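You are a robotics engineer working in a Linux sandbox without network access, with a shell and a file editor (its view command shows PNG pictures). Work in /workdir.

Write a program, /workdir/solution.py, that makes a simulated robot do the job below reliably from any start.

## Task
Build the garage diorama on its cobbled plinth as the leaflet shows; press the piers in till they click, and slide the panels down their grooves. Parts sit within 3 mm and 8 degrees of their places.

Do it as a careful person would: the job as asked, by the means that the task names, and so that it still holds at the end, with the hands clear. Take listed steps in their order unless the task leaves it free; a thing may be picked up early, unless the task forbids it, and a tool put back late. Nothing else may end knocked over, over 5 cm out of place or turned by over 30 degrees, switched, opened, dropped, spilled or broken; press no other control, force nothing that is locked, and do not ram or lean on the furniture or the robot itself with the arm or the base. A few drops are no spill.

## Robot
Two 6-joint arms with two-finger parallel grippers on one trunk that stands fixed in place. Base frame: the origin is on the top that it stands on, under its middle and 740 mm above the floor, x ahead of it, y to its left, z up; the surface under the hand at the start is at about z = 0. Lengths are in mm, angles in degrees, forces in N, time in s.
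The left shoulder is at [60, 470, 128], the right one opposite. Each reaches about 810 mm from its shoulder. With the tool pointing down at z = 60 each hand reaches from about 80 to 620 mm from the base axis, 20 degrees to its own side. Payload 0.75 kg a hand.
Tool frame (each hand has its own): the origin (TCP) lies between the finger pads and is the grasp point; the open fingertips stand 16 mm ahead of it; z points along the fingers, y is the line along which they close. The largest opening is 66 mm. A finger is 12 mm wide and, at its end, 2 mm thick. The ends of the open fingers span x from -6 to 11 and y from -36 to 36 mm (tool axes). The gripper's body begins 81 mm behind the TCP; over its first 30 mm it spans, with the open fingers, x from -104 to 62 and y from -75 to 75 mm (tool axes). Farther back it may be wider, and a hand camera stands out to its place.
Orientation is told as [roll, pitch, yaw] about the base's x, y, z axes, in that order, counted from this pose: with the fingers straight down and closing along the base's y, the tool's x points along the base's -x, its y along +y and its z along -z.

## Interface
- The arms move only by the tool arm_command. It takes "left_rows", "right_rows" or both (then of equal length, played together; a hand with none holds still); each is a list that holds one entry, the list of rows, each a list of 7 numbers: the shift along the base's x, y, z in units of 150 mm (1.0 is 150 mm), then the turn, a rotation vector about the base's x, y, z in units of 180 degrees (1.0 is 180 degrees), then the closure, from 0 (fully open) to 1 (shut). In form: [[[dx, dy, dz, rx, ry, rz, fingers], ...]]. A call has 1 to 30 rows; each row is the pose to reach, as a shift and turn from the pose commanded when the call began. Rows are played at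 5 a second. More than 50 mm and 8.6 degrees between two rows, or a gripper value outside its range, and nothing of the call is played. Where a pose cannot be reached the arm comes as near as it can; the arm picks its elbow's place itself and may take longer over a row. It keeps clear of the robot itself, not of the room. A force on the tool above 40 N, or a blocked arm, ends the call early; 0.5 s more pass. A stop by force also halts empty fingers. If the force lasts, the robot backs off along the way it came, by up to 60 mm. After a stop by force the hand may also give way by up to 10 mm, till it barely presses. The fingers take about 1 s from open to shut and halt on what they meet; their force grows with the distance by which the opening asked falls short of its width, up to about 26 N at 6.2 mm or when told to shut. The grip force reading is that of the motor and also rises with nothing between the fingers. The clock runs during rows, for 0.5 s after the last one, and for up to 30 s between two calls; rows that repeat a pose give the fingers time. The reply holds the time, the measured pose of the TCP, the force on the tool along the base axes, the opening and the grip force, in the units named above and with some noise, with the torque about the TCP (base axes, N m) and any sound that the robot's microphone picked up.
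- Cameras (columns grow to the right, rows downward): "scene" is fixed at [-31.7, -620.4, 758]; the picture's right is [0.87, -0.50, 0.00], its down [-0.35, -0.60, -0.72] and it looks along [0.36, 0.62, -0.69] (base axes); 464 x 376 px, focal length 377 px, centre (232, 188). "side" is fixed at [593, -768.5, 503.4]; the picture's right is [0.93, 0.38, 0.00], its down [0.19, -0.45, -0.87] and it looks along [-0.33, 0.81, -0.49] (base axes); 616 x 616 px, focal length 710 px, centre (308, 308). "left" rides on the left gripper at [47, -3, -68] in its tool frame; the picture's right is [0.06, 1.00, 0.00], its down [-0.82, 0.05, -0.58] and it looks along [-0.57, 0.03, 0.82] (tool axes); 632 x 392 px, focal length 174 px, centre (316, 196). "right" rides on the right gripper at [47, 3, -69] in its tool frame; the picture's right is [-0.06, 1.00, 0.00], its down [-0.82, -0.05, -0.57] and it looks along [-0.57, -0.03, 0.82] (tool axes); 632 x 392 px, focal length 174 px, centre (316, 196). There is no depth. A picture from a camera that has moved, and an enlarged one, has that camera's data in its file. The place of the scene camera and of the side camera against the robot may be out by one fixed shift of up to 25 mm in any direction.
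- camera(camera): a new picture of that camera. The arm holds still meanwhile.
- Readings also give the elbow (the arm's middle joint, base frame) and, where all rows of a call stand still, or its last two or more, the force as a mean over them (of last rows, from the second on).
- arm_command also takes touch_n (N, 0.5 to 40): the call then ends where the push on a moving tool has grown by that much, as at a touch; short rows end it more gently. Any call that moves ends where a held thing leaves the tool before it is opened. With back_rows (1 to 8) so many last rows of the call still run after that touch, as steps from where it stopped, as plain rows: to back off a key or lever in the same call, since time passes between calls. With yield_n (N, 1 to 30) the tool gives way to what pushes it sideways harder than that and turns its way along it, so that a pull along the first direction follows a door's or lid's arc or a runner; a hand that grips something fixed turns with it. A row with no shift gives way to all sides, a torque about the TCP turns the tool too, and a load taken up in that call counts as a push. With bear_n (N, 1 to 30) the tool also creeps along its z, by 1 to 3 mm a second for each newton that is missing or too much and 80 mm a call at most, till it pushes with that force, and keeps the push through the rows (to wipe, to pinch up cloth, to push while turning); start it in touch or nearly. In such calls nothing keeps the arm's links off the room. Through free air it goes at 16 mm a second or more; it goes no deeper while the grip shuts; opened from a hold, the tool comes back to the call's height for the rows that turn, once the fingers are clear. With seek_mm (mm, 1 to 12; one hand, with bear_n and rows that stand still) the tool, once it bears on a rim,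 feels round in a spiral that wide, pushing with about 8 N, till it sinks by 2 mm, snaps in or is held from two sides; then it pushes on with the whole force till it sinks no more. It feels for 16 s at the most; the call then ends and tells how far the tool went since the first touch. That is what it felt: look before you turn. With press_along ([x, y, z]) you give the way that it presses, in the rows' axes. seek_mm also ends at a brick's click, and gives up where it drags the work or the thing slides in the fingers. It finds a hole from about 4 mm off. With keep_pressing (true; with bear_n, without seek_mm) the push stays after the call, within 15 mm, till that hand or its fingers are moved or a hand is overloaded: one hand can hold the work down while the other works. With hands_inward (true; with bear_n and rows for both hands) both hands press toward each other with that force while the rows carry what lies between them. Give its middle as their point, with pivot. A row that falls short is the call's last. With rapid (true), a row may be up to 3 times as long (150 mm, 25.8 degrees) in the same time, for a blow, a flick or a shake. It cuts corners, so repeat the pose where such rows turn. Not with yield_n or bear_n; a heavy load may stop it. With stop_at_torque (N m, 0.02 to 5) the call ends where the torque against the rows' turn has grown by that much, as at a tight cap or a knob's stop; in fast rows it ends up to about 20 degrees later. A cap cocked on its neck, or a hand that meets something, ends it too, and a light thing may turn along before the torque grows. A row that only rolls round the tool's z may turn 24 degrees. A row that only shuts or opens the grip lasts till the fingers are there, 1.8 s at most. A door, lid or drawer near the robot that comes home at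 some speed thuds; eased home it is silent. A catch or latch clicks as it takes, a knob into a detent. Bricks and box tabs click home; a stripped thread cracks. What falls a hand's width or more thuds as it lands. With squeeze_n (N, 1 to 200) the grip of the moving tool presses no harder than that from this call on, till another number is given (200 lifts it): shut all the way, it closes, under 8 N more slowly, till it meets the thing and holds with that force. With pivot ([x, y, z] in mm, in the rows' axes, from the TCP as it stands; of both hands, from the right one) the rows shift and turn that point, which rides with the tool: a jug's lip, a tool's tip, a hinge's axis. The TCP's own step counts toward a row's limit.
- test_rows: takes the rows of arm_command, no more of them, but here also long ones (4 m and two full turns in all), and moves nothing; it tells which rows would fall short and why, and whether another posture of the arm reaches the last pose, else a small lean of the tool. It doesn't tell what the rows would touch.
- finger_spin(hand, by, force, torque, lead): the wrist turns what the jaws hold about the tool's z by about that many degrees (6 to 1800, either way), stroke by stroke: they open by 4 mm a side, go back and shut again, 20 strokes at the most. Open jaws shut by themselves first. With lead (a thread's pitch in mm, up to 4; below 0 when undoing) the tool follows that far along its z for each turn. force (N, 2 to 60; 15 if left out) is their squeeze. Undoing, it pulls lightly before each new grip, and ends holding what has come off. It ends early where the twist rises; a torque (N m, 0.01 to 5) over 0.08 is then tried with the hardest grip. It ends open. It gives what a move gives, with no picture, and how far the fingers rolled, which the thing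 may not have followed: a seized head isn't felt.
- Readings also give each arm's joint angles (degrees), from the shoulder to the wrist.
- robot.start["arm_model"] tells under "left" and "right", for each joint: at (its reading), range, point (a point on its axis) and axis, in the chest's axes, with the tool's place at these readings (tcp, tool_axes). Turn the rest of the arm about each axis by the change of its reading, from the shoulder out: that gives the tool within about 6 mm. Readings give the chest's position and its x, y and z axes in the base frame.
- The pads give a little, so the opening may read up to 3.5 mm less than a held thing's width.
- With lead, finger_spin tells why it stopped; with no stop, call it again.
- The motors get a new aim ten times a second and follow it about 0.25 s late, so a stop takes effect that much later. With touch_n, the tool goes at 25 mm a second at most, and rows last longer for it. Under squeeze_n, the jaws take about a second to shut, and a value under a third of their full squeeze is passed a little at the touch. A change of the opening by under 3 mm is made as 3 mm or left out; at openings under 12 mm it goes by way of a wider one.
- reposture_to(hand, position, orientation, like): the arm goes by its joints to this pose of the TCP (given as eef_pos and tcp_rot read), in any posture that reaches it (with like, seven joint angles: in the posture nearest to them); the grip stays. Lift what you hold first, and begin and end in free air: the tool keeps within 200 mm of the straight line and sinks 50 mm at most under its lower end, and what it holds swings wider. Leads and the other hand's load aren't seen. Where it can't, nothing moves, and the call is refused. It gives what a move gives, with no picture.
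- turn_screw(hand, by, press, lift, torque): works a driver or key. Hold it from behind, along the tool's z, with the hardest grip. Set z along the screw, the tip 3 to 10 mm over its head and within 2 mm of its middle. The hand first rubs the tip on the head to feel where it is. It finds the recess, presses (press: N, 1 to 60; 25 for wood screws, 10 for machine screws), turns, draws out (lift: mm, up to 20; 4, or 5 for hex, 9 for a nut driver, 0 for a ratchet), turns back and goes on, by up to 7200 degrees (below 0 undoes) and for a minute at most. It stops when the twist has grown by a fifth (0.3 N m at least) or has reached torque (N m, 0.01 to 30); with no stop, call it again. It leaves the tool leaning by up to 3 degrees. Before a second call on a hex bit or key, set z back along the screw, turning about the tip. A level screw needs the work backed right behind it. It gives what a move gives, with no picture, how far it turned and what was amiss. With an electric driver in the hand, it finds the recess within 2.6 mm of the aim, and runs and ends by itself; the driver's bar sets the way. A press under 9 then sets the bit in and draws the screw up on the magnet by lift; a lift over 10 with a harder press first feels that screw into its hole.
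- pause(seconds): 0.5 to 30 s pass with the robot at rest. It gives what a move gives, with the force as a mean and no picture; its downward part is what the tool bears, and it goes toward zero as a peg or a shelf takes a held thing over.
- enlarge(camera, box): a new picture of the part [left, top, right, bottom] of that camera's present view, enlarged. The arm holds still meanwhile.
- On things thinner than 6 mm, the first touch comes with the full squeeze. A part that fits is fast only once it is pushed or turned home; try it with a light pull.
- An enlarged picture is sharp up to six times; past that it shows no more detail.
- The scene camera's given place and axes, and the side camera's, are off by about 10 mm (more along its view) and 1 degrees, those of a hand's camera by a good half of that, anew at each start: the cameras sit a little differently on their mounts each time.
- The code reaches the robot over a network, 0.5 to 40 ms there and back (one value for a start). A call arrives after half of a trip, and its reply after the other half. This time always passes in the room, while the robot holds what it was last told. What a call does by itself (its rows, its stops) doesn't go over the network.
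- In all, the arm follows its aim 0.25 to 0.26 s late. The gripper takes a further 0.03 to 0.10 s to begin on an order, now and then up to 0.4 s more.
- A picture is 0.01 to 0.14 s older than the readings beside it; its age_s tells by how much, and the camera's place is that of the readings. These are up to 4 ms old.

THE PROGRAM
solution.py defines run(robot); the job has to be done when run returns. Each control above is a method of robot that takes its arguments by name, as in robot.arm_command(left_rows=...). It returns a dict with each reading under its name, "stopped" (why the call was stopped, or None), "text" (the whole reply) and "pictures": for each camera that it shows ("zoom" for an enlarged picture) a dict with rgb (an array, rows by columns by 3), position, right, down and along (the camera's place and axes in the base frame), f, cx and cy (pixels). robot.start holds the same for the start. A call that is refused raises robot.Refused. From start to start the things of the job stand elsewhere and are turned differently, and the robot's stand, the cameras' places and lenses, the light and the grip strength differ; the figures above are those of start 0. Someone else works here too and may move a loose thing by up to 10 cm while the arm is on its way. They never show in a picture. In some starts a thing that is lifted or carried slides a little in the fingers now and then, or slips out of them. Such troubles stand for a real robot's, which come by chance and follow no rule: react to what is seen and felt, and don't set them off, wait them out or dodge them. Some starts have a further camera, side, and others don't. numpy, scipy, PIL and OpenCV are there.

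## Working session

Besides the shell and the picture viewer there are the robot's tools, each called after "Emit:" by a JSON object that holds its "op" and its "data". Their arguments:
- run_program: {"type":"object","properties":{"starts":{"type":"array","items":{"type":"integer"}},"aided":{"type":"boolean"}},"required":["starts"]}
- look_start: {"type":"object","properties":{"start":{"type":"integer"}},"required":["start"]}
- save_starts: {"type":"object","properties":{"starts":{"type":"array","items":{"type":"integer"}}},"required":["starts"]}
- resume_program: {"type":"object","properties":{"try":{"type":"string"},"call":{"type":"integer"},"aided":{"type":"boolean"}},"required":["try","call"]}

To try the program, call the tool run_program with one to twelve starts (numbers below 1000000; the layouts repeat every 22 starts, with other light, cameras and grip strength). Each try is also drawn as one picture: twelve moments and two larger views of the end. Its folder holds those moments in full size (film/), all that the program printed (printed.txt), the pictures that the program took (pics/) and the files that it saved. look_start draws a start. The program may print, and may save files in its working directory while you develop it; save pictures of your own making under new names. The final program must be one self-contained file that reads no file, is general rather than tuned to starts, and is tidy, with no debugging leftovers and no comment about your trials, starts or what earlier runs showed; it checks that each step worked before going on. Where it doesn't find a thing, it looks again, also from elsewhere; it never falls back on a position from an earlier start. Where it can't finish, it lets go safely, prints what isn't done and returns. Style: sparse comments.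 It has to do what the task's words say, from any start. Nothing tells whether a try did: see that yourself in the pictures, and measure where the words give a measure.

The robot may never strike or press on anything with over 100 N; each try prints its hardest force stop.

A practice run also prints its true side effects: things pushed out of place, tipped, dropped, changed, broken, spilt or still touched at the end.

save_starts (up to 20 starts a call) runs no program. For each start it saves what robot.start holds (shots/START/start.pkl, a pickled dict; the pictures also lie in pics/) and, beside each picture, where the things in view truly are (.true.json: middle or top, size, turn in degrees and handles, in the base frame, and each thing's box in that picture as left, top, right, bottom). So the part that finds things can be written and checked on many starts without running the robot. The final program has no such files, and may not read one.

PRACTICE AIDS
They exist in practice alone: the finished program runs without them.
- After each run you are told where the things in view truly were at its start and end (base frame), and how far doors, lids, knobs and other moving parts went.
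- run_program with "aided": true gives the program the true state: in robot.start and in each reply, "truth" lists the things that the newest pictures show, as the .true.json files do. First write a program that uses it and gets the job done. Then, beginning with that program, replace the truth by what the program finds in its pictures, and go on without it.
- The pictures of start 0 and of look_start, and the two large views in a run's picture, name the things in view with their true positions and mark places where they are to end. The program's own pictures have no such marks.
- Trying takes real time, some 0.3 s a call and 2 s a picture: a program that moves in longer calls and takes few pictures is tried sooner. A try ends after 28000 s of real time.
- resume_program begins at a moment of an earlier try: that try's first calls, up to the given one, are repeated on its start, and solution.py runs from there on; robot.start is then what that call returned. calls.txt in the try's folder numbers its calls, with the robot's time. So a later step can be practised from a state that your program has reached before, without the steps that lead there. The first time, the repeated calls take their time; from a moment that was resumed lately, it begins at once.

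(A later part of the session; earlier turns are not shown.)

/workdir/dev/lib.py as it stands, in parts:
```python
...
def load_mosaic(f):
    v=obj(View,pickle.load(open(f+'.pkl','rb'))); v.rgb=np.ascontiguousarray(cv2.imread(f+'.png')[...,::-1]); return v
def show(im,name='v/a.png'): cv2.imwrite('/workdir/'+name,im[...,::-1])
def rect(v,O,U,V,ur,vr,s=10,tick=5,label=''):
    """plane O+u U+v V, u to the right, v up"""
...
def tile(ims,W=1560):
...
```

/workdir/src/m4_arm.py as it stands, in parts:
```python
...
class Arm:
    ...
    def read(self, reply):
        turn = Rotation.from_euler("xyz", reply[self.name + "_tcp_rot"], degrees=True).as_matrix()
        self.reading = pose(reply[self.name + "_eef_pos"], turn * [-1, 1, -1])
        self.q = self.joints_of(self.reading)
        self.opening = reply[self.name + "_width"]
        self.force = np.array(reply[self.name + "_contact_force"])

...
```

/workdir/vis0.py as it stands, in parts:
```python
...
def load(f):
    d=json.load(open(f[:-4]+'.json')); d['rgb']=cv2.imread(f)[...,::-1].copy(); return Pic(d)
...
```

```bash
cd /workdir && cat src/m4_arm.py
```

```text
SHOULDER = np.array([60.0, 470.0, 128.0])
UPPER_ARM = np.array([60.0, 0.0, 300.0])
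FOREARM = 300.0
HAND = 199.7
JOINT_LOW = np.array([-170, -100, 16, -170, -100, -171]) * DEG
JOINT_HIGH = np.array([170, 66, 172, 170, 122, 171]) * DEG
DEAD_BAND = np.array([0.12, 0.65, 0.2, 0.15, 0.12, 0.15]) * DEG
STIFFNESS = np.array([250, 265, 227, 100, 100, 50]) * 1000.0
FULL_OPENING = 66.0
READING_NOISE = np.r_[[0.15] * 3, [0.04 * DEG] * 3]
FINE = np.r_[0.5, 0.5, 1.5, 0.6 * DEG, 0.6 * DEG, 0.4 * DEG]
SHAKE = np.array([0.2, 0.3, 0.6, 0.2, 0.4, 0.25]) * DEG


def forward(q, side, links=False):
    """The tool's pose as seen from the shoulder; with links, also each joint's point and axis."""
    turret = rot_z(side * q[0])
    elbow = turret @ rot_y(q[1]) @ UPPER_ARM
    fore = turret @ rot_y(q[1] + q[2])
    wrist = elbow + fore[:, 2] * FOREARM
    rolled = fore @ rot_z(side * q[3])
    R = rolled @ rot_y(q[4]) @ rot_z(side * q[5])
    T = pose(wrist + R[:, 2] * HAND, R)
    if not links:
        return T
    points = np.array([0 * Z, 0 * Z, elbow, wrist, wrist, wrist])
    axes = np.array([side * Z, turret[:, 1], turret[:, 1], side * fore[:, 2], rolled[:, 1], side * R[:, 2]])
    return T, points, axes


def backward(T, side):
    """Joint angles for a pose as seen from the shoulder, elbow up; None beyond reach."""
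    wrist = T[:3, 3] - T[:3, 2] * HAND
    upper, span = norm(UPPER_ARM), norm(wrist)
    cosine = (span ** 2 - upper ** 2 - FOREARM ** 2) / (2 * upper * FOREARM)
    if abs(cosine) > 1:
        return None
    bend, lean = math.acos(cosine), math.atan2(UPPER_ARM[0], UPPER_ARM[2])
    turn = math.atan2(wrist[1], wrist[0])
    lift = (math.atan2(math.hypot(*wrist[:2]), wrist[2]) - lean
            - math.atan2(FOREARM * math.sin(bend), upper + FOREARM * cosine))
    W = (rot_z(turn) @ rot_y(lift + bend + lean)).T @ T[:3, :3]
    return np.array([side * turn, lift, bend + lean, side * math.atan2(W[1, 2], W[0, 2]),
                     math.acos(np.clip(W[2, 2], -1, 1)), side * math.atan2(W[2, 1], -W[2, 0])])


class Arm:
    """One arm, with a model of where its tool and camera truly are."""

    def __init__(self, robot, name):
        self.robot, self.name = robot, name
        self.side = 1 if name == "right" else -1
        self.shoulder = SHOULDER * [1, -self.side, 1]
        self.closure = 0.0
        self.heard = False
        self.grey = np.zeros(2)
        self.read(robot.start)
        self.aim, self.trim = self.q, np.zeros(6)
        self.told_mount = inv(self.reading) @ View(robot.start["pictures"][name], name).told
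        self.base, self.offsets, self.mount = pose(self.shoulder), np.zeros(6), self.told_mount

    def read(self, reply):
        turn = Rotation.from_euler("xyz", reply[self.name + "_tcp_rot"], degrees=True).as_matrix()
        self.reading = pose(reply[self.name + "_eef_pos"], turn * [-1, 1, -1])
        self.q = self.joints_of(self.reading)
        self.opening = reply[self.name + "_width"]
        self.force = np.array(reply[self.name + "_contact_force"])

    def joints_of(self, reading):
        return backward(shifted(reading, -self.shoulder), self.side)

    def tool(self, q=None):
        return self.base @ forward((self.q if q is None else q) + self.offsets, self.side)

    def solve(self, T):
        """Joint readings that bring the tool to T, or None."""
        q = backward(inv(self.base) @ T, self.side)
        if q is None:
            return None
        q = q - self.offsets
        return q if (q > JOINT_LOW).all() and (q < JOINT_HIGH).all() and q[4] > 12 * DEG else None

    def jacobian(self, point):
        _, points, axes = forward(self.q + self.offsets, self.side, True)
        axes = axes @ self.base[:3, :3].T
        return np.r_[np.cross(axes, point - apply(self.base, points)).T, axes.T]

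    def send(self, aims, **options):
        """Plays joint aims as rows."""
        start = forward(self.aim, self.side)
        steps = [gap(forward(aim, self.side), start) for aim in aims]
        rows = [[*(s[:3] / 150).tolist(), *(s[3:] / math.pi).tolist(), self.closure] for s in steps]
        reply = self.robot.arm_command(**{self.name + "_rows": [rows]}, **options)
        self.read(reply)
        self.aim = self.q if reply["stopped"] else aims[-1]
        self.heard |= "heard:" in reply["text"]
        return reply

    def follow(self, path, **options):
        """Moves through joint positions, aiming ahead by each joint's dead band."""
        before = np.vstack([self.q, *path[:-1]])
        lead = DEAD_BAND * np.clip((path - before) / (0.05 * DEG), -1, 1)
        aims = list(path + lead)
        aims.append(aims[-1])
        for first in range(0, len(aims) - 1, 20):
            rest = aims[first:]
            if self.send(rest if len(rest) <= 21 else rest[:20], **options)["stopped"]:
                raise Trouble("the %s arm met something" % self.name)
        trail = self.aim - self.q
        driven = np.abs(path[-1] - before[-3:][0]) > 3 * SHAKE
        self.aim = self.q + np.where(driven, (trail + lead[-1]) / 2, trail)
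        self.trim = self.aim - path[-1] - lead[-1]

    def swing(self, q):
        """A move by the joints, for free air."""
        poses = [self.tool(self.q + (q - self.q) * k / 12) for k in range(13)]
        steps = np.array([gap(b, a) for a, b in zip(poses, poses[1:])])
        count = int(12 * max(norm(steps[:, :3]).max() / 34, norm(steps[:, 3:]).max() / (6.5 * DEG))) + 1
        return self.follow([self.q + (q - self.q) * k / count for k in range(1, count + 1)])

    def line(self, T, step=15.0, **options):
        """A straight move."""
        start = self.tool()
        twist = gap(T, start)
        count = int(max(norm(twist[:3]) / step, norm(twist[3:]) / (5 * DEG))) + 1
        path = [self.solve(nudged(start, twist * k / count)) for k in range(1, count + 1)]
        if any(q is None for q in path):
            raise Trouble("the %s arm cannot reach that far" % self.name)
        return self.follow(path, **options)

    def miss(self, T, tip):
        now = self.tool()
        return np.r_[apply(T, tip) - apply(now, tip), gap(T, now)[3:]]

    def step(self, T, tip, rise, gain=0.5, push=0.0, rows=1):
        """One short move: trims the aim toward T's line, rises by so much and pushes down."""
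        error = self.miss(T, tip)
        J = self.jacobian(apply(self.tool(), tip))
        self.trim = self.trim + gain * np.linalg.solve(J, error * [1, 1, 0, 1, 1, 1])
        self.trim[1] = -DEAD_BAND[1] * np.clip(rise / 0.5 - 0.4, -1, 1)
        q = self.solve(shifted(T, (rise - error[2]) * Z))
        if q is None:
            raise Trouble("the %s arm cannot reach that far" % self.name)
        aim = q + self.trim - push * J[2] / STIFFNESS
        return self.send([self.aim + (aim - self.aim) * min(1, k / max(rows - 1, 1)) for k in range(1, rows + 1)])

    def settle(self, T, tip=(0, 0, 0), within=FINE, tries=20):
        """Trims the aim until a point of the tool stands at its place."""
        for attempt in range(tries):
            error = self.miss(T, tip)
            if (np.abs(error) < within).all():
                return True
            rise = 0.7 * np.clip(error[2], -6, 6) if abs(error[2]) > 0.7 * within[2] else 0
            self.step(T, tip, rise, 0.6 if attempt < 2 else 0.35)
        return False

    def grip(self, opening, rows=1, **options):
        self.closure = float(np.clip(1 - opening / FULL_OPENING, 0, 1))
        return self.send([self.aim] * rows, **options)

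    def view_of(self, picture):
        view = View(picture, self.name)
        view.grey, view.opening = self.grey, self.opening
        view.q = self.joints_of(view.told @ inv(self.told_mount))
        view.T = self.tool(view.q) @ self.mount
        return view

    def look(self):
        return self.view_of(self.robot.camera(camera=self.name)["pictures"][self.name])

    def calibrate(self, views):
        """Fits the joints' offsets, the camera's mount and the shoulder's place to the mat's grid."""
        found = [(view.q, *place) for view in views for place in [place_by_grid(view)] if place]
        if len(found) < 7:
            raise Trouble("the %s hand's camera does not find the mat's grid" % self.name)
        base, offsets, mount = self.base, self.offsets, self.mount
        spread = np.r_[[4 * DEG] * 6, [6] * 3, [0.7 * DEG] * 3, 60, 60, 8, 0.7 * DEG, 0.7 * DEG, 6 * DEG]
        covers = np.array([cover for _, _, cover in found]) + np.diag(READING_NOISE ** 2)

        def misses(x):
            x = x * spread
            self.offsets, self.mount, self.base = offsets + x[:6], nudged(mount, x[6:12]), nudged(base, x[12:])
            return np.array([gap(T, self.tool(q) @ self.mount) for q, T, _ in found])

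        # The grid repeats, so views count with their place only once their square is certain.
        waiting, squares, x = np.ones(len(found), bool), np.zeros((len(found), 6)), np.zeros(18)
        while True:
            loose = waiting[:, None, None] * np.diag([1e6, 1e6, 0, 0, 0, 0])
            W = np.linalg.cholesky(np.linalg.inv(covers + loose))
            fit = least_squares(lambda x: np.r_[np.einsum("nji,nj->ni", W, misses(x) - squares).ravel(), x], x,
                                loss="soft_l1", f_scale=2, max_nfev=12)
            x = fit.x
            now = misses(x)
            if not waiting.any():
                break
            J = np.stack([(misses(x + 1e-4 * e) - now)[:, :2] / 1e-4 for e in np.eye(18)], -1)
            doubt = np.einsum("nai,ij,naj->n", J, np.linalg.inv(fit.jac.T @ fit.jac), J)
            sure = waiting & (doubt <= max(doubt[waiting].min(), 4))
            squares[sure, :2] = np.round(now[sure, :2] / GRID) * GRID
            waiting &= ~sure
        left_over = now - squares
        for view in views:
            view.T = self.tool(view.q) @ self.mount
        shift = np.r_[whole_squares(views), 0]
        self.base = shifted(self.base, shift)
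        for view in views:
            view.T = shifted(view.T, shift)
        return left_over
```

```bash
cd /workdir && cat dev/hook.py dev/d1.py dev/util.py dev/d4.py dev/lib.py build.sh; cat runs/016_start2/steps.txt | head -70
```

```text
import pickle, time, json
np.set_printoptions(suppress=True, linewidth=200, precision=2)
class Logged:
    def __init__(s, robot):
        s.robot = robot; s.start = robot.start; s.Refused = robot.Refused; s.log = []; s.n = 0; s.last = robot.start
    def __getattr__(s, name):
        def call(**k):
            r = getattr(s.robot, name)(**k); s.n += 1
            if 'left_eef_pos' in r: s.last = r
            s.log.append(dict(n=s.n, name=name, args=k, reply={a: b for a, b in r.items() if a != 'pictures'}))
            return r
        return call
def save(name, o): pickle.dump(o, open(name + '.pkl', 'wb'))
def vdict(v): return dict(v.__dict__)
def mosaic(arm, name, z=3, rows=None):
    W, H = 632, 392; M = np.zeros((H * z, W * z, 3), np.uint8); qs = []
    full = arm.look(); ref = cv2.resize(full.rgb, (W * z, H * z))
    for i in range(rows or z):
        for j in range(z):
            p = arm.robot.enlarge(camera=arm.name, box=[j * W / z, i * H / z, (j + 1) * W / z, (i + 1) * H / z])['pictures']['zoom']
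            sl = np.s_[i * H:(i + 1) * H, j * W:(j + 1) * W]
            M[sl] = np.clip(p['rgb'] * (ref[sl].mean() / p['rgb'].mean()), 0, 255); qs.append(arm.view_of(p).q)
    full.q = np.mean(qs + [full.q], 0); full.T = arm.tool(full.q) @ arm.mount
    full.rgb = M; full.f *= z; full.c = (full.c + .5) * z - .5; full.size = full.size * z
    d = vdict(full); d['tool'] = arm.tool(full.q); d.pop('rgb'); cv2.imwrite(name + '.png', M[..., ::-1]); save(name, d)
    return full


SURVEY = [(0, 300, 170, 0, 0, 0), (40, 260, 150, -60, 10, 10), (10, 330, 160, 70, -10, 0), (-40, 200, 210, -130, 0, -10),
          (-150, 230, 170, -100, 20, 0), (-190, 90, 170, -170, -10, 10), (-130, 130, 170, 30, -15, 0), (-80, 100, 150, 0, 25, -10),
          (30, 100, 140, -45, 0, 0), (-20, 20, 160, -80, 15, 15), (60, 30, 150, -45, 30, 0), (70, 160, 150, -150, -10, -10), (90, 280, 140, -90, -10, 0)]
def survey(arm):
    views = []
    for x, y, z, yaw, tilt, roll in SURVEY:
        m = -arm.side
        q = arm.solve(pose([x, y * m, z], pointing(yaw * m * DEG, tilt * DEG, roll * m * DEG)))
        if q is None: print('unreachable', x, y); continue
        arm.swing(q); views.append(arm.look())
    return views
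def park(arm): arm.swing(arm.solve(pose([-90, -400 * arm.side, 230], pointing(0))))
def start_up(robot):
    arms = [Arm(robot, 'left'), Arm(robot, 'right')]
    first = [View(robot.start['pictures'][a.name], a.name) for a in arms]
    for a, v in zip(arms, first): v.grey = a.grey = mat_colour([v])
    M = inv(find_mat(first)); allv = []
    for a in arms: a.base = M @ a.base
    for a in arms: park(a)
    for a in arms:
        vs = survey(a); a.grey = mat_colour(vs)
        for v in vs: v.grey = a.grey
        t = time.time(); r = a.calibrate(vs); park(a); allv += vs
        print(a.name, len(r), 'of', len(vs), 'rms', r[:, :3].std(0), r[:, 3:].std(0) / DEG, 'off', a.offsets / DEG, 'mount', gap(a.mount, a.told_mount) * [1, 1, 1, 57, 57, 57], 'base', a.base[:3, 3] + [355, 15, 0] - a.shoulder, rotvec(a.base[:3, :3]) / DEG, round(time.time() - t, 1))
    save('survey', dict(views=[vdict(v) for v in allv], arms=[{k: v for k, v in a.__dict__.items() if k != 'robot'} for a in arms]))
    return arms, allv
def P(x, y, z, yaw=0, tilt=0, roll=0): return pose([x, y, z], pointing(yaw * DEG, tilt * DEG, roll * DEG))
def go(a, T):
    q = a.solve(T)
    if q is None: print('unreachable', a.name, T[:3, 3]); return False
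    a.swing(q); return True
def cam_pose(a, point, yaw, tilt, dist, up=20):
    R = pointing(yaw * DEG, tilt * DEG) @ a.mount[:3, :3]
    return pose(np.array(point) - dist * R @ unit([0, -math.tan(up * DEG), 1]), R) @ inv(a.mount)
def zoom_at(a, point, z, name=None, **extra):
    v = a.look(); uv = v.project(np.array(point, float)); w = np.array([632, 392]) / z
    lt = np.clip(uv - w / 2, 0, v.size - w)
    v = a.view_of(a.robot.enlarge(camera=a.name, box=[*lt.tolist(), *(lt + w).tolist()])['pictures']['zoom'])
    if name:
        d = vdict(v); d['tool'] = a.tool(v.q); d.update(extra); cv2.imwrite(name + '.png', d.pop('rgb')[..., ::-1]); save(name, d)
    return v
def settle(a, T, tip=(0, 0, 0), **k):
    n = a.robot.n; ok = a.settle(T, tip, **k); SET.append((a.robot.n - n) * (1 if ok else -1))
SET = []
def pick(a, T, opening=40, lift=70, squeeze=200):
    a.closure = 1 - opening / 66; go(a, shifted(T, 70 * Z)); a.line(shifted(T, 25 * Z)); a.line(T, step=10); settle(a, T)
    a.grip(0, squeeze_n=squeeze); G = a.tool(); w = a.opening; a.line(shifted(T, 15 * Z), step=5); a.line(shifted(T, lift * Z))
    return G, w
def extra(r):
    return ' | '.join(l for l in r['text'].split('\n') if not l.startswith(('time', 'left_', 'right_', 'chest', 'left j', 'right j')))
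def rep(a, tag, r, H, goal):
    e = gap(a.tool() @ H, goal); print(' ', tag, e * [1, 1, 1, 57.3, 57.3, 57.3], 'F', a.force, 't', r['time'], r['stopped'] or '', extra(r))
def still(a, n=2, **k): return a.send([a.q + a.lag] * n, **k)
def put(a, H, goal, entry, within, offsets, log):
    W = goal @ inv(H); tip = H[:3, 3]; u = [1, 1, 1, 57.3, 57.3, 57.3]
    a.line(shifted(W, (entry + 14) * Z)); a.line(shifted(W, (entry + 5) * Z), step=5)
    for k, off in enumerate(offsets):
        V = shifted(W, goal[:3, :3] @ [*off, 0]); n = a.robot.n
        a.settle(shifted(V, (entry + 2.2) * Z), tip, within); log.append(('settle', a.robot.n - n, -a.miss(W, tip) * u))
        for i in range(5):
            a.step(V, tip, -3, .35); h = -a.miss(W, tip)[2]; log.append(('down', a.force[2], -a.miss(W, tip) * u))
            if h < entry - 3: return k + 1, W, tip
        a.step(V, tip, 3, .3)
    return 0, W, tip
def run(robot):
    robot = Logged(robot); L, R = restore(robot); a = L; log = []; u = np.array([1, 1, 1, 57.3, 57.3, 57.3])
    OFF = [(0, 0), (0, 0), (.5, 0), (-.5, 0), (0, .5), (0, -.5), (1, 0), (-1, 0)]
    try:
        for y0, s, tilt, off in ((140, (110, 0), 22, 0), (84, (30, 0), 12, 0), (28, (110, 110), 0, 0), (-28, (30, 110), 0, 1.5)):
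            T0 = pose([-112, y0, 5]); T = P(-112, y0 + 1, 75, -90, tilt)
            G, w = pick(a, T, opening=34, lift=110); H = inv(T) @ T0; H[[0, 2], 3] = (inv(G) @ T0)[[0, 2], 3]
            goal = pose([s[0], s[1] + .2, 21]); go(a, shifted(goal @ inv(H), [0, 20, 95])); log.append(('pier', 0, goal[:3, 3]))
            k, W, tip = put(a, H, goal, 8, FINE, OFF, log); a.heard = False
            if off: W = nudged(W, np.r_[0, 0, 0, 0, off / 54, 0], goal[:3, 3])
            for push in (0, 0, 4, 8, 12, 16, 20, 24, 28):
                a.step(W, tip, -2 if not push else -.5, .4, push, 2); log.append(('push %d %s' % (push, a.heard), a.force[2], -a.miss(W, tip) * u))
                if a.heard: break
            a.step(W, tip, 0, .3, 0, 2); log.append(('ease', a.force[2], -a.miss(W, tip) * u))
            print('pier', k, push, a.heard); a.grip(34); a.line(shifted(a.tool(), 60 * Z))
        go(a, P(50, 85, 125, -90, 0)); mosaic(a, 'after1', 3, 2); go(a, P(70, 40, 125, -90, 10)); mosaic(a, 'after2', 3, 2); print('call', robot.n)
        for T0, T, goal in ((pose([120, 355, 5]), P(120, 355, 74, -90, 15), pose([110, 55.2, 29])), (pose([45, 355, 5]), P(45, 355, 72, -90), pose([30, 55.2, 29])),
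                            (pose([45, 228, 5]), P(45, 228, 74, -90, 20), pose([70, .2, 29], rot_z(90 * DEG))), (pose([120, 228, 5]), P(120, 228, 72, -90), pose([70, 110.2, 29], rot_z(90 * DEG)))):
            G, w = pick(a, T, opening=24, lift=110); H = inv(T) @ T0; H[[0, 2], 3] = (inv(G) @ T0)[[0, 2], 3]
            go(a, shifted(goal @ inv(H), [-15, 15, 95])); log.append(('panel', 0, goal[:3, 3]))
            wi = FINE * [.7, 1.4, 1, 1, 1, .6] if abs(goal[0, 0]) > .5 else FINE * [1.4, .7, 1, 1, 1, .6]
            k, W, tip = put(a, H, goal, 68, wi, OFF[:4] * 2 + OFF[-2:], log); print('panel', k)
            if k:
                for i in range(25):
                    h = -a.miss(W, tip)[2]; a.step(W, tip, -min(6, h + 2), .3); log.append(('slide', a.force[2], -a.miss(W, tip) * u))
                    if -a.miss(W, tip)[2] < 1: break
                a.grip(20); a.line(shifted(a.tool(), 60 * Z))
            else: a.line(shifted(a.tool(), 20 * Z)); go(a, P(-100, 250, 170)); a.line(P(-100, 250, 80)); a.grip(30); a.line(P(-100, 250, 170))
        park(a); print(SET)
    finally:
        save('log', robot.log); open('steps.txt', 'w').write('\n'.join('%s %.1f %s' % l for l in log))
import glob,pickle,time
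exec(''.join(open(f).read() for f in sorted(glob.glob('/workdir/src/m*.py'))))
np.set_printoptions(suppress=True,linewidth=220,precision=2)
def obj(cls,d):
    o=cls.__new__(cls); o.__dict__.update(d); return o
def load_survey(run):
    D=pickle.load(open(run+'/survey.pkl','rb'))
    return [obj(Arm,a) for a in D['arms']],[obj(View,v) for v in D['views']]
def load_mosaic(f):
    v=obj(View,pickle.load(open(f+'.pkl','rb'))); v.rgb=np.ascontiguousarray(cv2.imread(f+'.png')[...,::-1]); return v
def show(im,name='v/a.png'): cv2.imwrite('/workdir/'+name,im[...,::-1])
def rect(v,O,U,V,ur,vr,s=10,tick=5,label=''):
    """plane O+u U+v V, u to the right, v up"""
    u=np.arange(ur[0]*s,ur[1]*s+1)/s; w=np.arange(vr[1]*s,vr[0]*s-1,-1)/s
    Pn=np.array(O,float)+u[None,:,None]*np.array(U,float)+w[:,None,None]*np.array(V,float)
    uv=v.project(Pn).astype(np.float32); im=cv2.remap(v.rgb,uv[...,0],uv[...,1],cv2.INTER_CUBIC)
    im=cv2.copyMakeBorder(im,14,16,26,4,cv2.BORDER_CONSTANT,value=(255,255,255)); F=cv2.FONT_HERSHEY_SIMPLEX
    for a in range(int(np.ceil(ur[0])),int(ur[1])+1):
        x=int(round((a-ur[0])*s))+26
        if a%tick==0: cv2.putText(im,str(a),(x-8,im.shape[0]-1),F,.33,(0,0,0))
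        if a%tick==0 or s>=6: im[-16:-16+(6 if a%tick==0 else 3),x]=0
        if a%tick==0:
            for b in range(int(np.ceil(vr[0]/tick))*tick,int(vr[1])+1,tick):
                y=int(round((vr[1]-b)*s))+14; im[y-1:y+2,x]=(0,255,255); im[y,x-1:x+2]=(0,255,255)
    for b in range(int(np.ceil(vr[0])),int(vr[1])+1):
        y=int(round((vr[1]-b)*s))+14
        if b%tick==0: cv2.putText(im,str(b),(0,y+3),F,.3,(0,0,0))
        if b%tick==0 or s>=6: im[y,26-(5 if b%tick==0 else 2):26]=0
    cv2.putText(im,label,(28,11),F,.4,(200,0,0)); return im
def tile(ims,W=1560):
    rows=[[]]
    for im in ims:
        if sum(i.shape[1] for i in rows[-1])+im.shape[1]>W: rows.append([])
        rows[-1].append(im)
    out=[]
    for r in rows:
        h=max(i.shape[0] for i in r); R=np.hstack([np.pad(i,((0,h-i.shape[0]),(0,0),(0,0)),constant_values=255) for i in r]); out.append(R)
    w=max(o.shape[1] for o in out)
    return np.vstack([np.pad(o,((0,0),(0,w-o.shape[1]),(0,0)),constant_values=255) for o in out])
def prect(v,T,O,U,V,*a,**k): return rect(v,apply(T,O),T[:3,:3]@np.array(U,float),T[:3,:3]@np.array(V,float),*a,**k)
#!/bin/bash
# usage: build.sh [dev files...]
cd /workdir
cat src/m*.py "$@" > solution.py && python3 -c "import ast;ast.parse(open('solution.py').read())" && wc -l solution.py
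pier 0.0 [110.    0.2  21. ]
settle 1.0 [-0.38  0.34  9.17 -0.    0.17  0.17]
down 3.6 [-0.01  0.53  4.04  0.01  0.08  0.46]
push 0 False 2.9 [ 0.43  0.21  1.94  0.   -0.02  0.21]
push 0 False 8.9 [ 0.73 -0.09  0.64  0.   -0.02  0.21]
push 4 True 12.9 [ 0.18 -0.26 -0.33 -0.21 -0.02  0.14]
ease 0.7 [ 0.19 -0.36 -0.32 -0.21 -0.03  0.04]
pier 0.0 [30.   0.2 21. ]
settle 2.0 [-0.05 -0.42 10.3  -0.   -0.05 -0.07]
down 3.9 [-0.42  0.38  4.08  0.11 -0.04  0.08]
push 0 False 3.3 [-0.16  0.55  0.87  0.01 -0.15  0.14]
push 0 False 8.4 [-0.04  0.32  0.58 -0.09 -0.15  0.05]
push 4 True 6.0 [-0.14  0.08 -0.19 -0.2  -0.06  0.04]
ease -4.3 [-0.16  0.21 -0.1  -0.1  -0.05  0.03]
pier 0.0 [110.  110.2  21. ]
settle 12.0 [-0.07  0.    9.4  -0.17 -0.01  0.01]
down 4.3 [ 0.25  0.01  6.58 -0.17 -0.11  0.04]
down 0.8 [-0.45  0.74  2.79  0.12  0.29  0.04]
push 0 False 3.6 [0.28 0.03 1.49 0.03 0.19 0.06]
push 0 False 9.5 [0.08 0.13 0.69 0.03 0.19 0.07]
push 4 True 11.3 [ 0.28 -0.27 -0.25 -0.06 -0.22 -0.11]
ease 6.4 [ 0.28 -0.37 -0.15 -0.06 -0.22 -0.11]
pier 0.0 [ 30.  110.2  21. ]
settle 20.0 [ 1.12  1.14  8.51  0.24 -0.17  0.01]
down 3.3 [-0.04 -0.1   5.07 -0.16 -0.09  0.06]
down 4.5 [ 0.18 -0.23  2.88 -0.26 -0.1   0.08]
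push 0 False -2.0 [-0.5   0.53  2.25 -0.24  0.1   0.14]
push 0 False -2.6 [-0.5   0.53  2.35 -0.24  0.1   0.14]
push 4 False -0.5 [-0.62  0.59  2.17  0.05  0.41  0.11]
push 8 False 7.4 [-0.24  0.71  0.77  0.15  0.51  0.12]
push 12 True 17.3 [-1.45  0.12 -0.33  0.15  0.51  0.03]
ease 3.5 [-1.45  0.02 -0.33  0.16  0.52  0.13]
panel 0.0 [110.   55.2  29. ]
settle 20.0 [ -0.1    0.68 109.96  -0.65  -0.69  -0.14]
down -4.2 [ -0.51   2.57 134.38  -0.68  -1.09   0.13]
```

View /workdir/start0/pics/000_side.png

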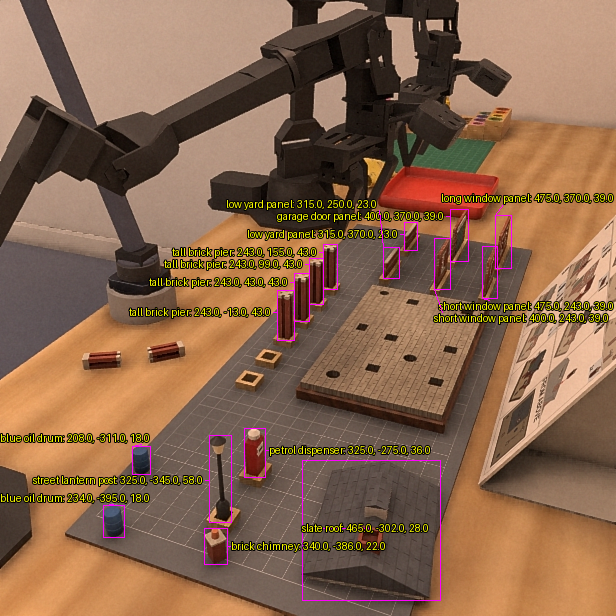

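```bash
cd /workdir && ls runs/016_start2 runs/012_start2 runs/013_start2 | head -150 | tr '\n' ' '; grep -n "^15[0-9]\|^ *15[0-9]" runs/016_start2/calls.txt | cut -c1-150 | head; cat > dev/t_a.py <<'E'
exec(open('/workdir/dev/lib.py').read())
ims=[]
for n in ('after1','after2'):
    v=load_mosaic('runs/016_start2/'+n)
    for p in ((110,110),(30,110),(110,0),(30,0)):
        ims.append(rect(v,[p[0],p[1],97],X,Y,(-14,14),(-14,14),12,4,n+str(p)))
show(tile(ims))
E
python3 dev/t_a.py
```

```text
runs/012_start2: calls.txt chimney_2_3.pkl chimney_2_3.png chimney_2_6.pkl chimney_2_6.png chimney_own.pkl chimney_own.png door_0_3.pkl door_0_3.png door_0_6.pkl door_0_6.png door_1_3.pkl door_1_3.png door_1_6.pkl door_1_6.png door_2_3.pkl door_2_3.png door_2_6.pkl door_2_6.png door_own.pkl door_own.png drum_2_3.pkl drum_2_3.png drum_2_6.pkl drum_2_6.png drum_own.pkl drum_own.png film film.png g00.pkl g00.png g01.pkl g01.png g02.pkl g02.png g03.pkl g03.png g04.pkl g04.png g05.pkl g05.png g06.pkl g06.png g07.pkl g07.png g08.pkl g08.png g09.pkl g09.png g10.pkl g10.png g11.pkl g11.png g12.pkl g12.png g13.pkl g13.png g14.pkl g14.png g15.pkl g15.png hand_0.pkl hand_0.png hand_1.pkl hand_1.png hand_2.pkl hand_2.png lantern_2_3.pkl lantern_2_3.png lantern_2_6.pkl lantern_2_6.png lantern_own.pkl lantern_own.png log.pkl pics pier_0_3.pkl pier_0_3.png pier_0_6.pkl pier_0_6.png pier_1_3.pkl pier_1_3.png pier_1_6.pkl pier_1_6.png pier_2_3.pkl pier_2_3.png pier_2_6.pkl pier_2_6.png pier_own.pkl pier_own.png printed.txt pump_2_3.pkl pump_2_3.png pump_2_6.pkl pump_2_6.png pump_own.pkl pump_own.png solution.py window_0_3.pkl window_0_3.png window_0_6.pkl window_0_6.png window_1_3.pkl window_1_3.png window_1_6.pkl window_1_6.png window_2_3.pkl window_2_3.png window_2_6.pkl window_2_6.png window_own.pkl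 window_own.png yard_0_3.pkl yard_0_3.png yard_0_6.pkl yard_0_6.png yard_1_3.pkl yard_1_3.png yard_1_6.pkl yard_1_6.png yard_2_3.pkl yard_2_3.png yard_2_6.pkl yard_2_6.png yard_own.pkl yard_own.png  runs/013_start2: calls.txt chimney_0.pkl chimney_0.png chimney_1.pkl chimney_1.png chimney_2.pkl chimney_2.png chimney_own.pkl chimney_own.png drum_0.pkl drum_0.png drum_1.pkl drum_1.png drum_2.pkl drum_2.png drum_own.pkl drum_own.png film film.png hand_0.pkl hand_0.png hand_0_holder.pkl 150:150 206.5 s arm_command
151:151 207.2 s arm_command
152:152 207.9 s arm_command
153:153 208.6 s arm_command
154:154 209.3 s arm_command
155:155 210.0 s arm_command
156:156 210.8 s arm_command
157:157 211.4 s arm_command
158:158 212.2 s arm_command
159:159 212.8 s arm_command
```

View /workdir/v/a.png

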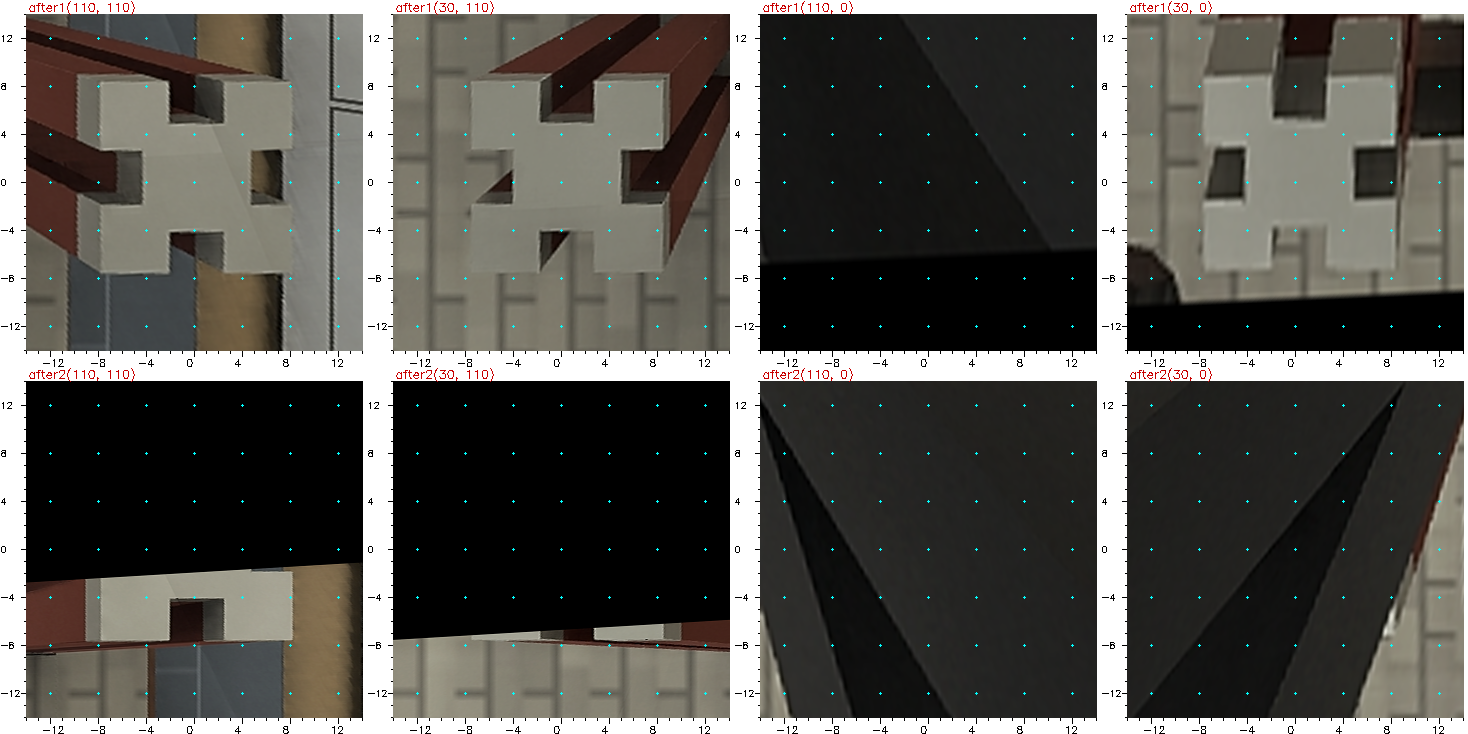

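```bash
cd /workdir && cat dev/_state.py | cut -c1-200 | tail -12; cat runs/016_start2/printed.txt; cat > dev/t_a.py <<'E'
exec(open('/workdir/dev/lib.py').read())
L=pickle.load(open('runs/016_start2/log.pkl','rb'))
for e in L[-34:]:
    r=e['reply']
    if 'left_eef_pos' in r: print(e['n'],len(e['args'].get('left_rows',[[]])[0]),np.array(e['args']['left_rows'][0][-1][:3])*150 if 'left_rows' in e['args'] else '',r['left_eef_pos'],r['left_joint angles'],r['left_contact_force'],r['stopped'] or '', [l for l in r['text'].split('\n') if not l.startswith(('time','left_','right_','chest'))][:1])
E
python3 dev/t_a.py | cut -c1-260
```

```text
STATE = [{'base': [[0.9999217807909994, -0.01191287965775936, 0.003809934122327362, -294.0640845654551], [0.01190121351650412, 0.9999244646883901, 0.0030701847617206667, 457.0248875154374], [-0.003846

def restore(robot):
    arms = []
    for n, d in zip(('left', 'right'), STATE):
        robot.start.setdefault('pictures', {}).setdefault(n, dict(rgb=np.zeros((4, 4, 3), np.uint8), f=1, cx=1, cy=1, right=X, down=Y, along=Z, position=X))
        a = Arm(robot, n); a.__dict__.update({k: np.array(v) for k, v in d.items()}); arms.append(a)
    return arms
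pier 1 4 True
pier 1 4 True
pier 1 4 True
pier 1 12 True
call 153
Traceback (most recent call last):
  File "solution.py", line 637, in run
    k, W, tip = put(a, H, goal, 68, wi, OFF[:4] * 2 + OFF[-2:], log); print('panel', k)
                ~~~^^^^^^^^^^^^^^^^^^^^^^^^^^^^^^^^^^^^^^^^^^^^^^^^^
  File "solution.py", line 612, in put
    a.step(V, tip, -3, .35); h = -a.miss(W, tip)[2]; log.append(('down', a.force[2], -a.miss(W, tip) * u))
    ~~~~~~^^^^^^^^^^^^^^^^^
  File "solution.py", line 447, in step
    raise Trouble("the %s arm cannot reach that far" % self.name)
<run_path>.Trouble: the left arm cannot reach that far
154 12 [ 47.42 318.35  27.49] [473.8, 369.3, 144.9] [7.7, 12.6, 0.0, 90.6, 13.2, 74.9, -85.5] [13.4, -1.9, 0.2]  ["left joints allow a turn about the tool's z of: [90.0, -260.0]"]
155 5 [ -1.16  -0.56 -56.2 ] [471.7, 370.3, 99.5] [7.8, 14.7, 0.0, 96.6, 13.6, 66.8, -88.0] [0.3, 0.0, 3.5]  ["left joints allow a turn about the tool's z of: [80.0, -260.0]"]
156 4 [  0.36  -0.48 -25.98] [472.1, 369.7, 72.6] [7.8, 16.9, 0.0, 98.8, 14.3, 62.8, -89.2] [1.3, -0.4, 4.4]  ["left joints allow a turn about the tool's z of: [80.0, -260.0]"]
157 1 [1.92 0.86 4.58] [472.1, 370.6, 72.3] [7.8, 16.9, 0.0, 98.9, 13.8, 62.8, -88.8] [-3.6, 0.6, 0.2]  ["left joints allow a turn about the tool's z of: [80.0, -260.0]"]
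158 1 [ 0.64 -0.39  0.12] [472.1, 370.7, 72.3] [7.8, 16.9, 0.0, 98.9, 13.8, 62.8, -88.8] [-6.3, 0.4, -2.3]  ["left joints allow a turn about the tool's z of: [80.0, -260.0]"]
159 1 [ 0.39 -0.26  0.41] [472.8, 370.3, 72.9] [7.9, 16.9, 0.0, 98.7, 13.7, 62.8, -88.9] [-4.1, 0.8, -0.6]  ["left joints allow a turn about the tool's z of: [80.0, -260.0]"]
160 1 [0. 0. 0.] [472.7, 370.1, 72.9] [8.0, 16.9, 0.0, 98.7, 13.6, 62.8, -88.8] [-4.7, 0.6, 0.1]  ["left joints allow a turn about the tool's z of: [80.0, -260.0]"]
161 4 [ 0.47  0.44 21.14] [472.6, 369.7, 84.9] [7.9, 16.0, 0.0, 97.6, 13.7, 64.8, -88.1] [3.1, -0.7, -6.2]  ["left joints allow a turn about the tool's z of: [80.0, -260.0]"]
162 8 [-0.98  0.27 95.19] [474.9, 368.8, 179.8] [7.9, 11.8, 0.0, 84.8, 12.7, 81.5, -83.4] [1.8, -0.4, -6.3]  ["left joints allow a turn about the tool's z of: [90.0, -250.0]"]
163 11 [ -24.08 -288.58    0.4 ] [450.7, 80.7, 188.4] [42.1, 34.0, 0.0, 48.4, 7.7, 87.1, -46.8] [-12.5, 11.4, -5.2]  ["left joints allow a turn about the tool's z of: [120.0, -220.0]"]
164 3 [ 15.22 -13.51 -11.32] [466.1, 66.8, 177.5] [42.1, 40.7, 0.0, 38.7, 7.7, 90.1, -46.1] [-15.0, 12.1, -6.5]  ["left joints allow a turn about the tool's z of: [130.0, -220.0]"]
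165 3 [-1.61  1.2   2.35] [466.1, 66.5, 164.2] [42.1, 40.6, 0.0, 41.3, 7.9, 88.1, -46.3] [19.2, -17.2, 3.8]  ["left joints allow a turn about the tool's z of: [120.0, -220.0]"]
166 1 [-0.83  0.33 -5.55] [465.1, 67.7, 159.4] [42.1, 39.5, 0.0, 44.3, 7.9, 86.0, -47.1] [17.5, -15.6, 3.3]  ["left joints allow a turn about the tool's z of: [120.0, -220.0]"]
167 1 [-0.18 -0.12 -4.38] [464.7, 67.7, 155.2] [42.0, 39.2, 0.0, 45.7, 8.0, 84.9, -47.4] [16.8, -15.8, 3.9]  ["left joints allow a turn about the tool's z of: [120.0, -220.0]"]
168 1 [-0.05  0.04 -4.74] [464.7, 67.9, 150.5] [42.0, 39.0, 0.0, 46.9, 8.1, 83.9, -47.7] [18.1, -16.3, 3.8]  ["left joints allow a turn about the tool's z of: [120.0, -220.0]"]
169 1 [-0.08  0.01 -5.08] [464.2, 68.7, 145.9] [42.0, 38.8, 0.0, 48.3, 8.1, 82.8, -47.7] [17.1, -14.5, 2.3]  ["left joints allow a turn about the tool's z of: [120.0, -220.0]"]
170 1 [ 0.06 -0.24 -4.24] [465.0, 68.5, 143.0] [42.0, 38.8, 0.0, 48.8, 8.1, 82.2, -47.7] [14.6, -13.0, 2.7]  ["left joints allow a turn about the tool's z of: [120.0, -220.0]"]
171 1 [-0.19 -0.22 -2.78] [464.5, 67.7, 140.4] [42.0, 38.8, 0.0, 49.3, 8.3, 81.6, -48.2] [14.9, -13.1, 3.1]  ["left joints allow a turn about the tool's z of: [120.0, -220.0]"]
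172 1 [-0.01  0.06 -2.59] [464.3, 68.4, 137.2] [42.0, 38.4, 0.0, 50.6, 8.3, 80.6, -48.5] [17.1, -16.1, 3.1]  ["left joints allow a turn about the tool's z of: [120.0, -220.0]"]
173 1 [ 0.02 -0.14 -1.9 ] [464.6, 68.2, 135.8] [42.0, 38.4, 0.0, 50.8, 8.3, 80.3, -48.5] [15.0, -14.3, 3.5]  ["left joints allow a turn about the tool's z of: [120.0, -220.0]"]
174 1 [-0.05 -0.12 -0.47] [464.6, 68.2, 135.7] [42.0, 38.4, 0.0, 50.8, 8.3, 80.3, -48.5] [14.7, -13.7, 2.5]  ["left joints allow a turn about the tool's z of: [120.0, -220.0]"]
175 1 [-0.03 -0.14  0.84] [464.6, 68.2, 135.7] [42.0, 38.4, 0.0, 50.8, 8.2, 80.3, -48.5] [13.4, -12.3, 2.0]  ["left joints allow a turn about the tool's z of: [120.0, -220.0]"]
176 1 [-0.03 -0.15  0.69] [464.6, 68.2, 135.7] [42.0, 38.4, 0.0, 50.8, 8.2, 80.3, -48.5] [13.3, -12.1, 0.5]  ["left joints allow a turn about the tool's z of: [120.0, -220.0]"]
177 1 [-0.03 -0.15  0.7 ] [464.5, 68.2, 135.9] [42.0, 38.4, 0.0, 50.8, 8.2, 80.3, -48.5] [-0.1, 0.2, -5.7]  ["left joints allow a turn about the tool's z of: [120.0, -220.0]"]
178 1 [ 0.01 -0.14  0.98] [464.4, 68.3, 137.8] [42.0, 38.4, 0.0, 50.5, 8.2, 80.6, -48.4] [-1.0, 1.2, -5.1]  ["left joints allow a turn about the tool's z of: [120.0, -220.0]"]
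179 1 [ 0.04 -0.18  3.09] [464.1, 68.3, 140.5] [42.0, 38.4, 0.0, 49.9, 8.2, 81.2, -48.3] [-1.8, 1.2, -6.0]  ["left joints allow a turn about the tool's z of: [120.0, -220.0]"]
180 1 [ 0.13 -0.17  4.16] [464.4, 68.1, 145.8] [42.0, 38.4, 0.0, 48.9, 8.1, 82.0, -48.1] [1.7, -1.6, -3.9]  ["left joints allow a turn about the tool's z of: [120.0, -220.0]"]
181 1 [ 0.01 -0.1   6.7 ] [464.5, 67.7, 153.4] [42.0, 38.4, 0.0, 47.5, 8.2, 83.2, -48.1] [-3.1, 2.9, -4.8]  ["left joints allow a turn about the tool's z of: [120.0, -220.0]"]
182 1 [-0.11  0.09  9.67] [464.5, 68.1, 165.2] [42.0, 38.4, 0.0, 45.3, 8.1, 85.2, -47.6] [-1.0, 1.5, -4.0]  ["left joints allow a turn about the tool's z of: [120.0, -220.0]"]
183 1 [-0.33  0.13 12.68] [465.6, 68.5, 181.9] [42.0, 38.4, 0.0, 42.1, 7.8, 87.5, -46.9] [-8.2, 8.7, -5.8]  ["left joints allow a turn about the tool's z of: [120.0, -220.0]"]
184 1 [-0.18 -0.52  4.79] [464.8, 68.0, 191.4] [42.0, 39.8, 0.0, 37.7, 8.1, 91.1, -46.2] [-12.8, 12.7, -6.8]  ["left joints allow a turn about the tool's z of: [130.0, -220.0]"]
185 1 [-0.84  0.47 14.67] [464.0, 68.4, 206.9] [42.0, 41.2, 0.0, 32.2, 8.2, 95.2, -45.7] [-13.6, 13.3, -7.4]  ["left joints allow a turn about the tool's z of: [130.0, -220.0]"]
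186 1 [-2.01  1.53 24.7 ] [463.2, 69.7, 231.6] [42.0, 45.5, 0.0, 19.0, 8.2, 103.4, -43.8] [-9.5, 9.2, -4.2]  ["left joints allow a turn about the tool's z of: [130.0, -210.0]"]
```

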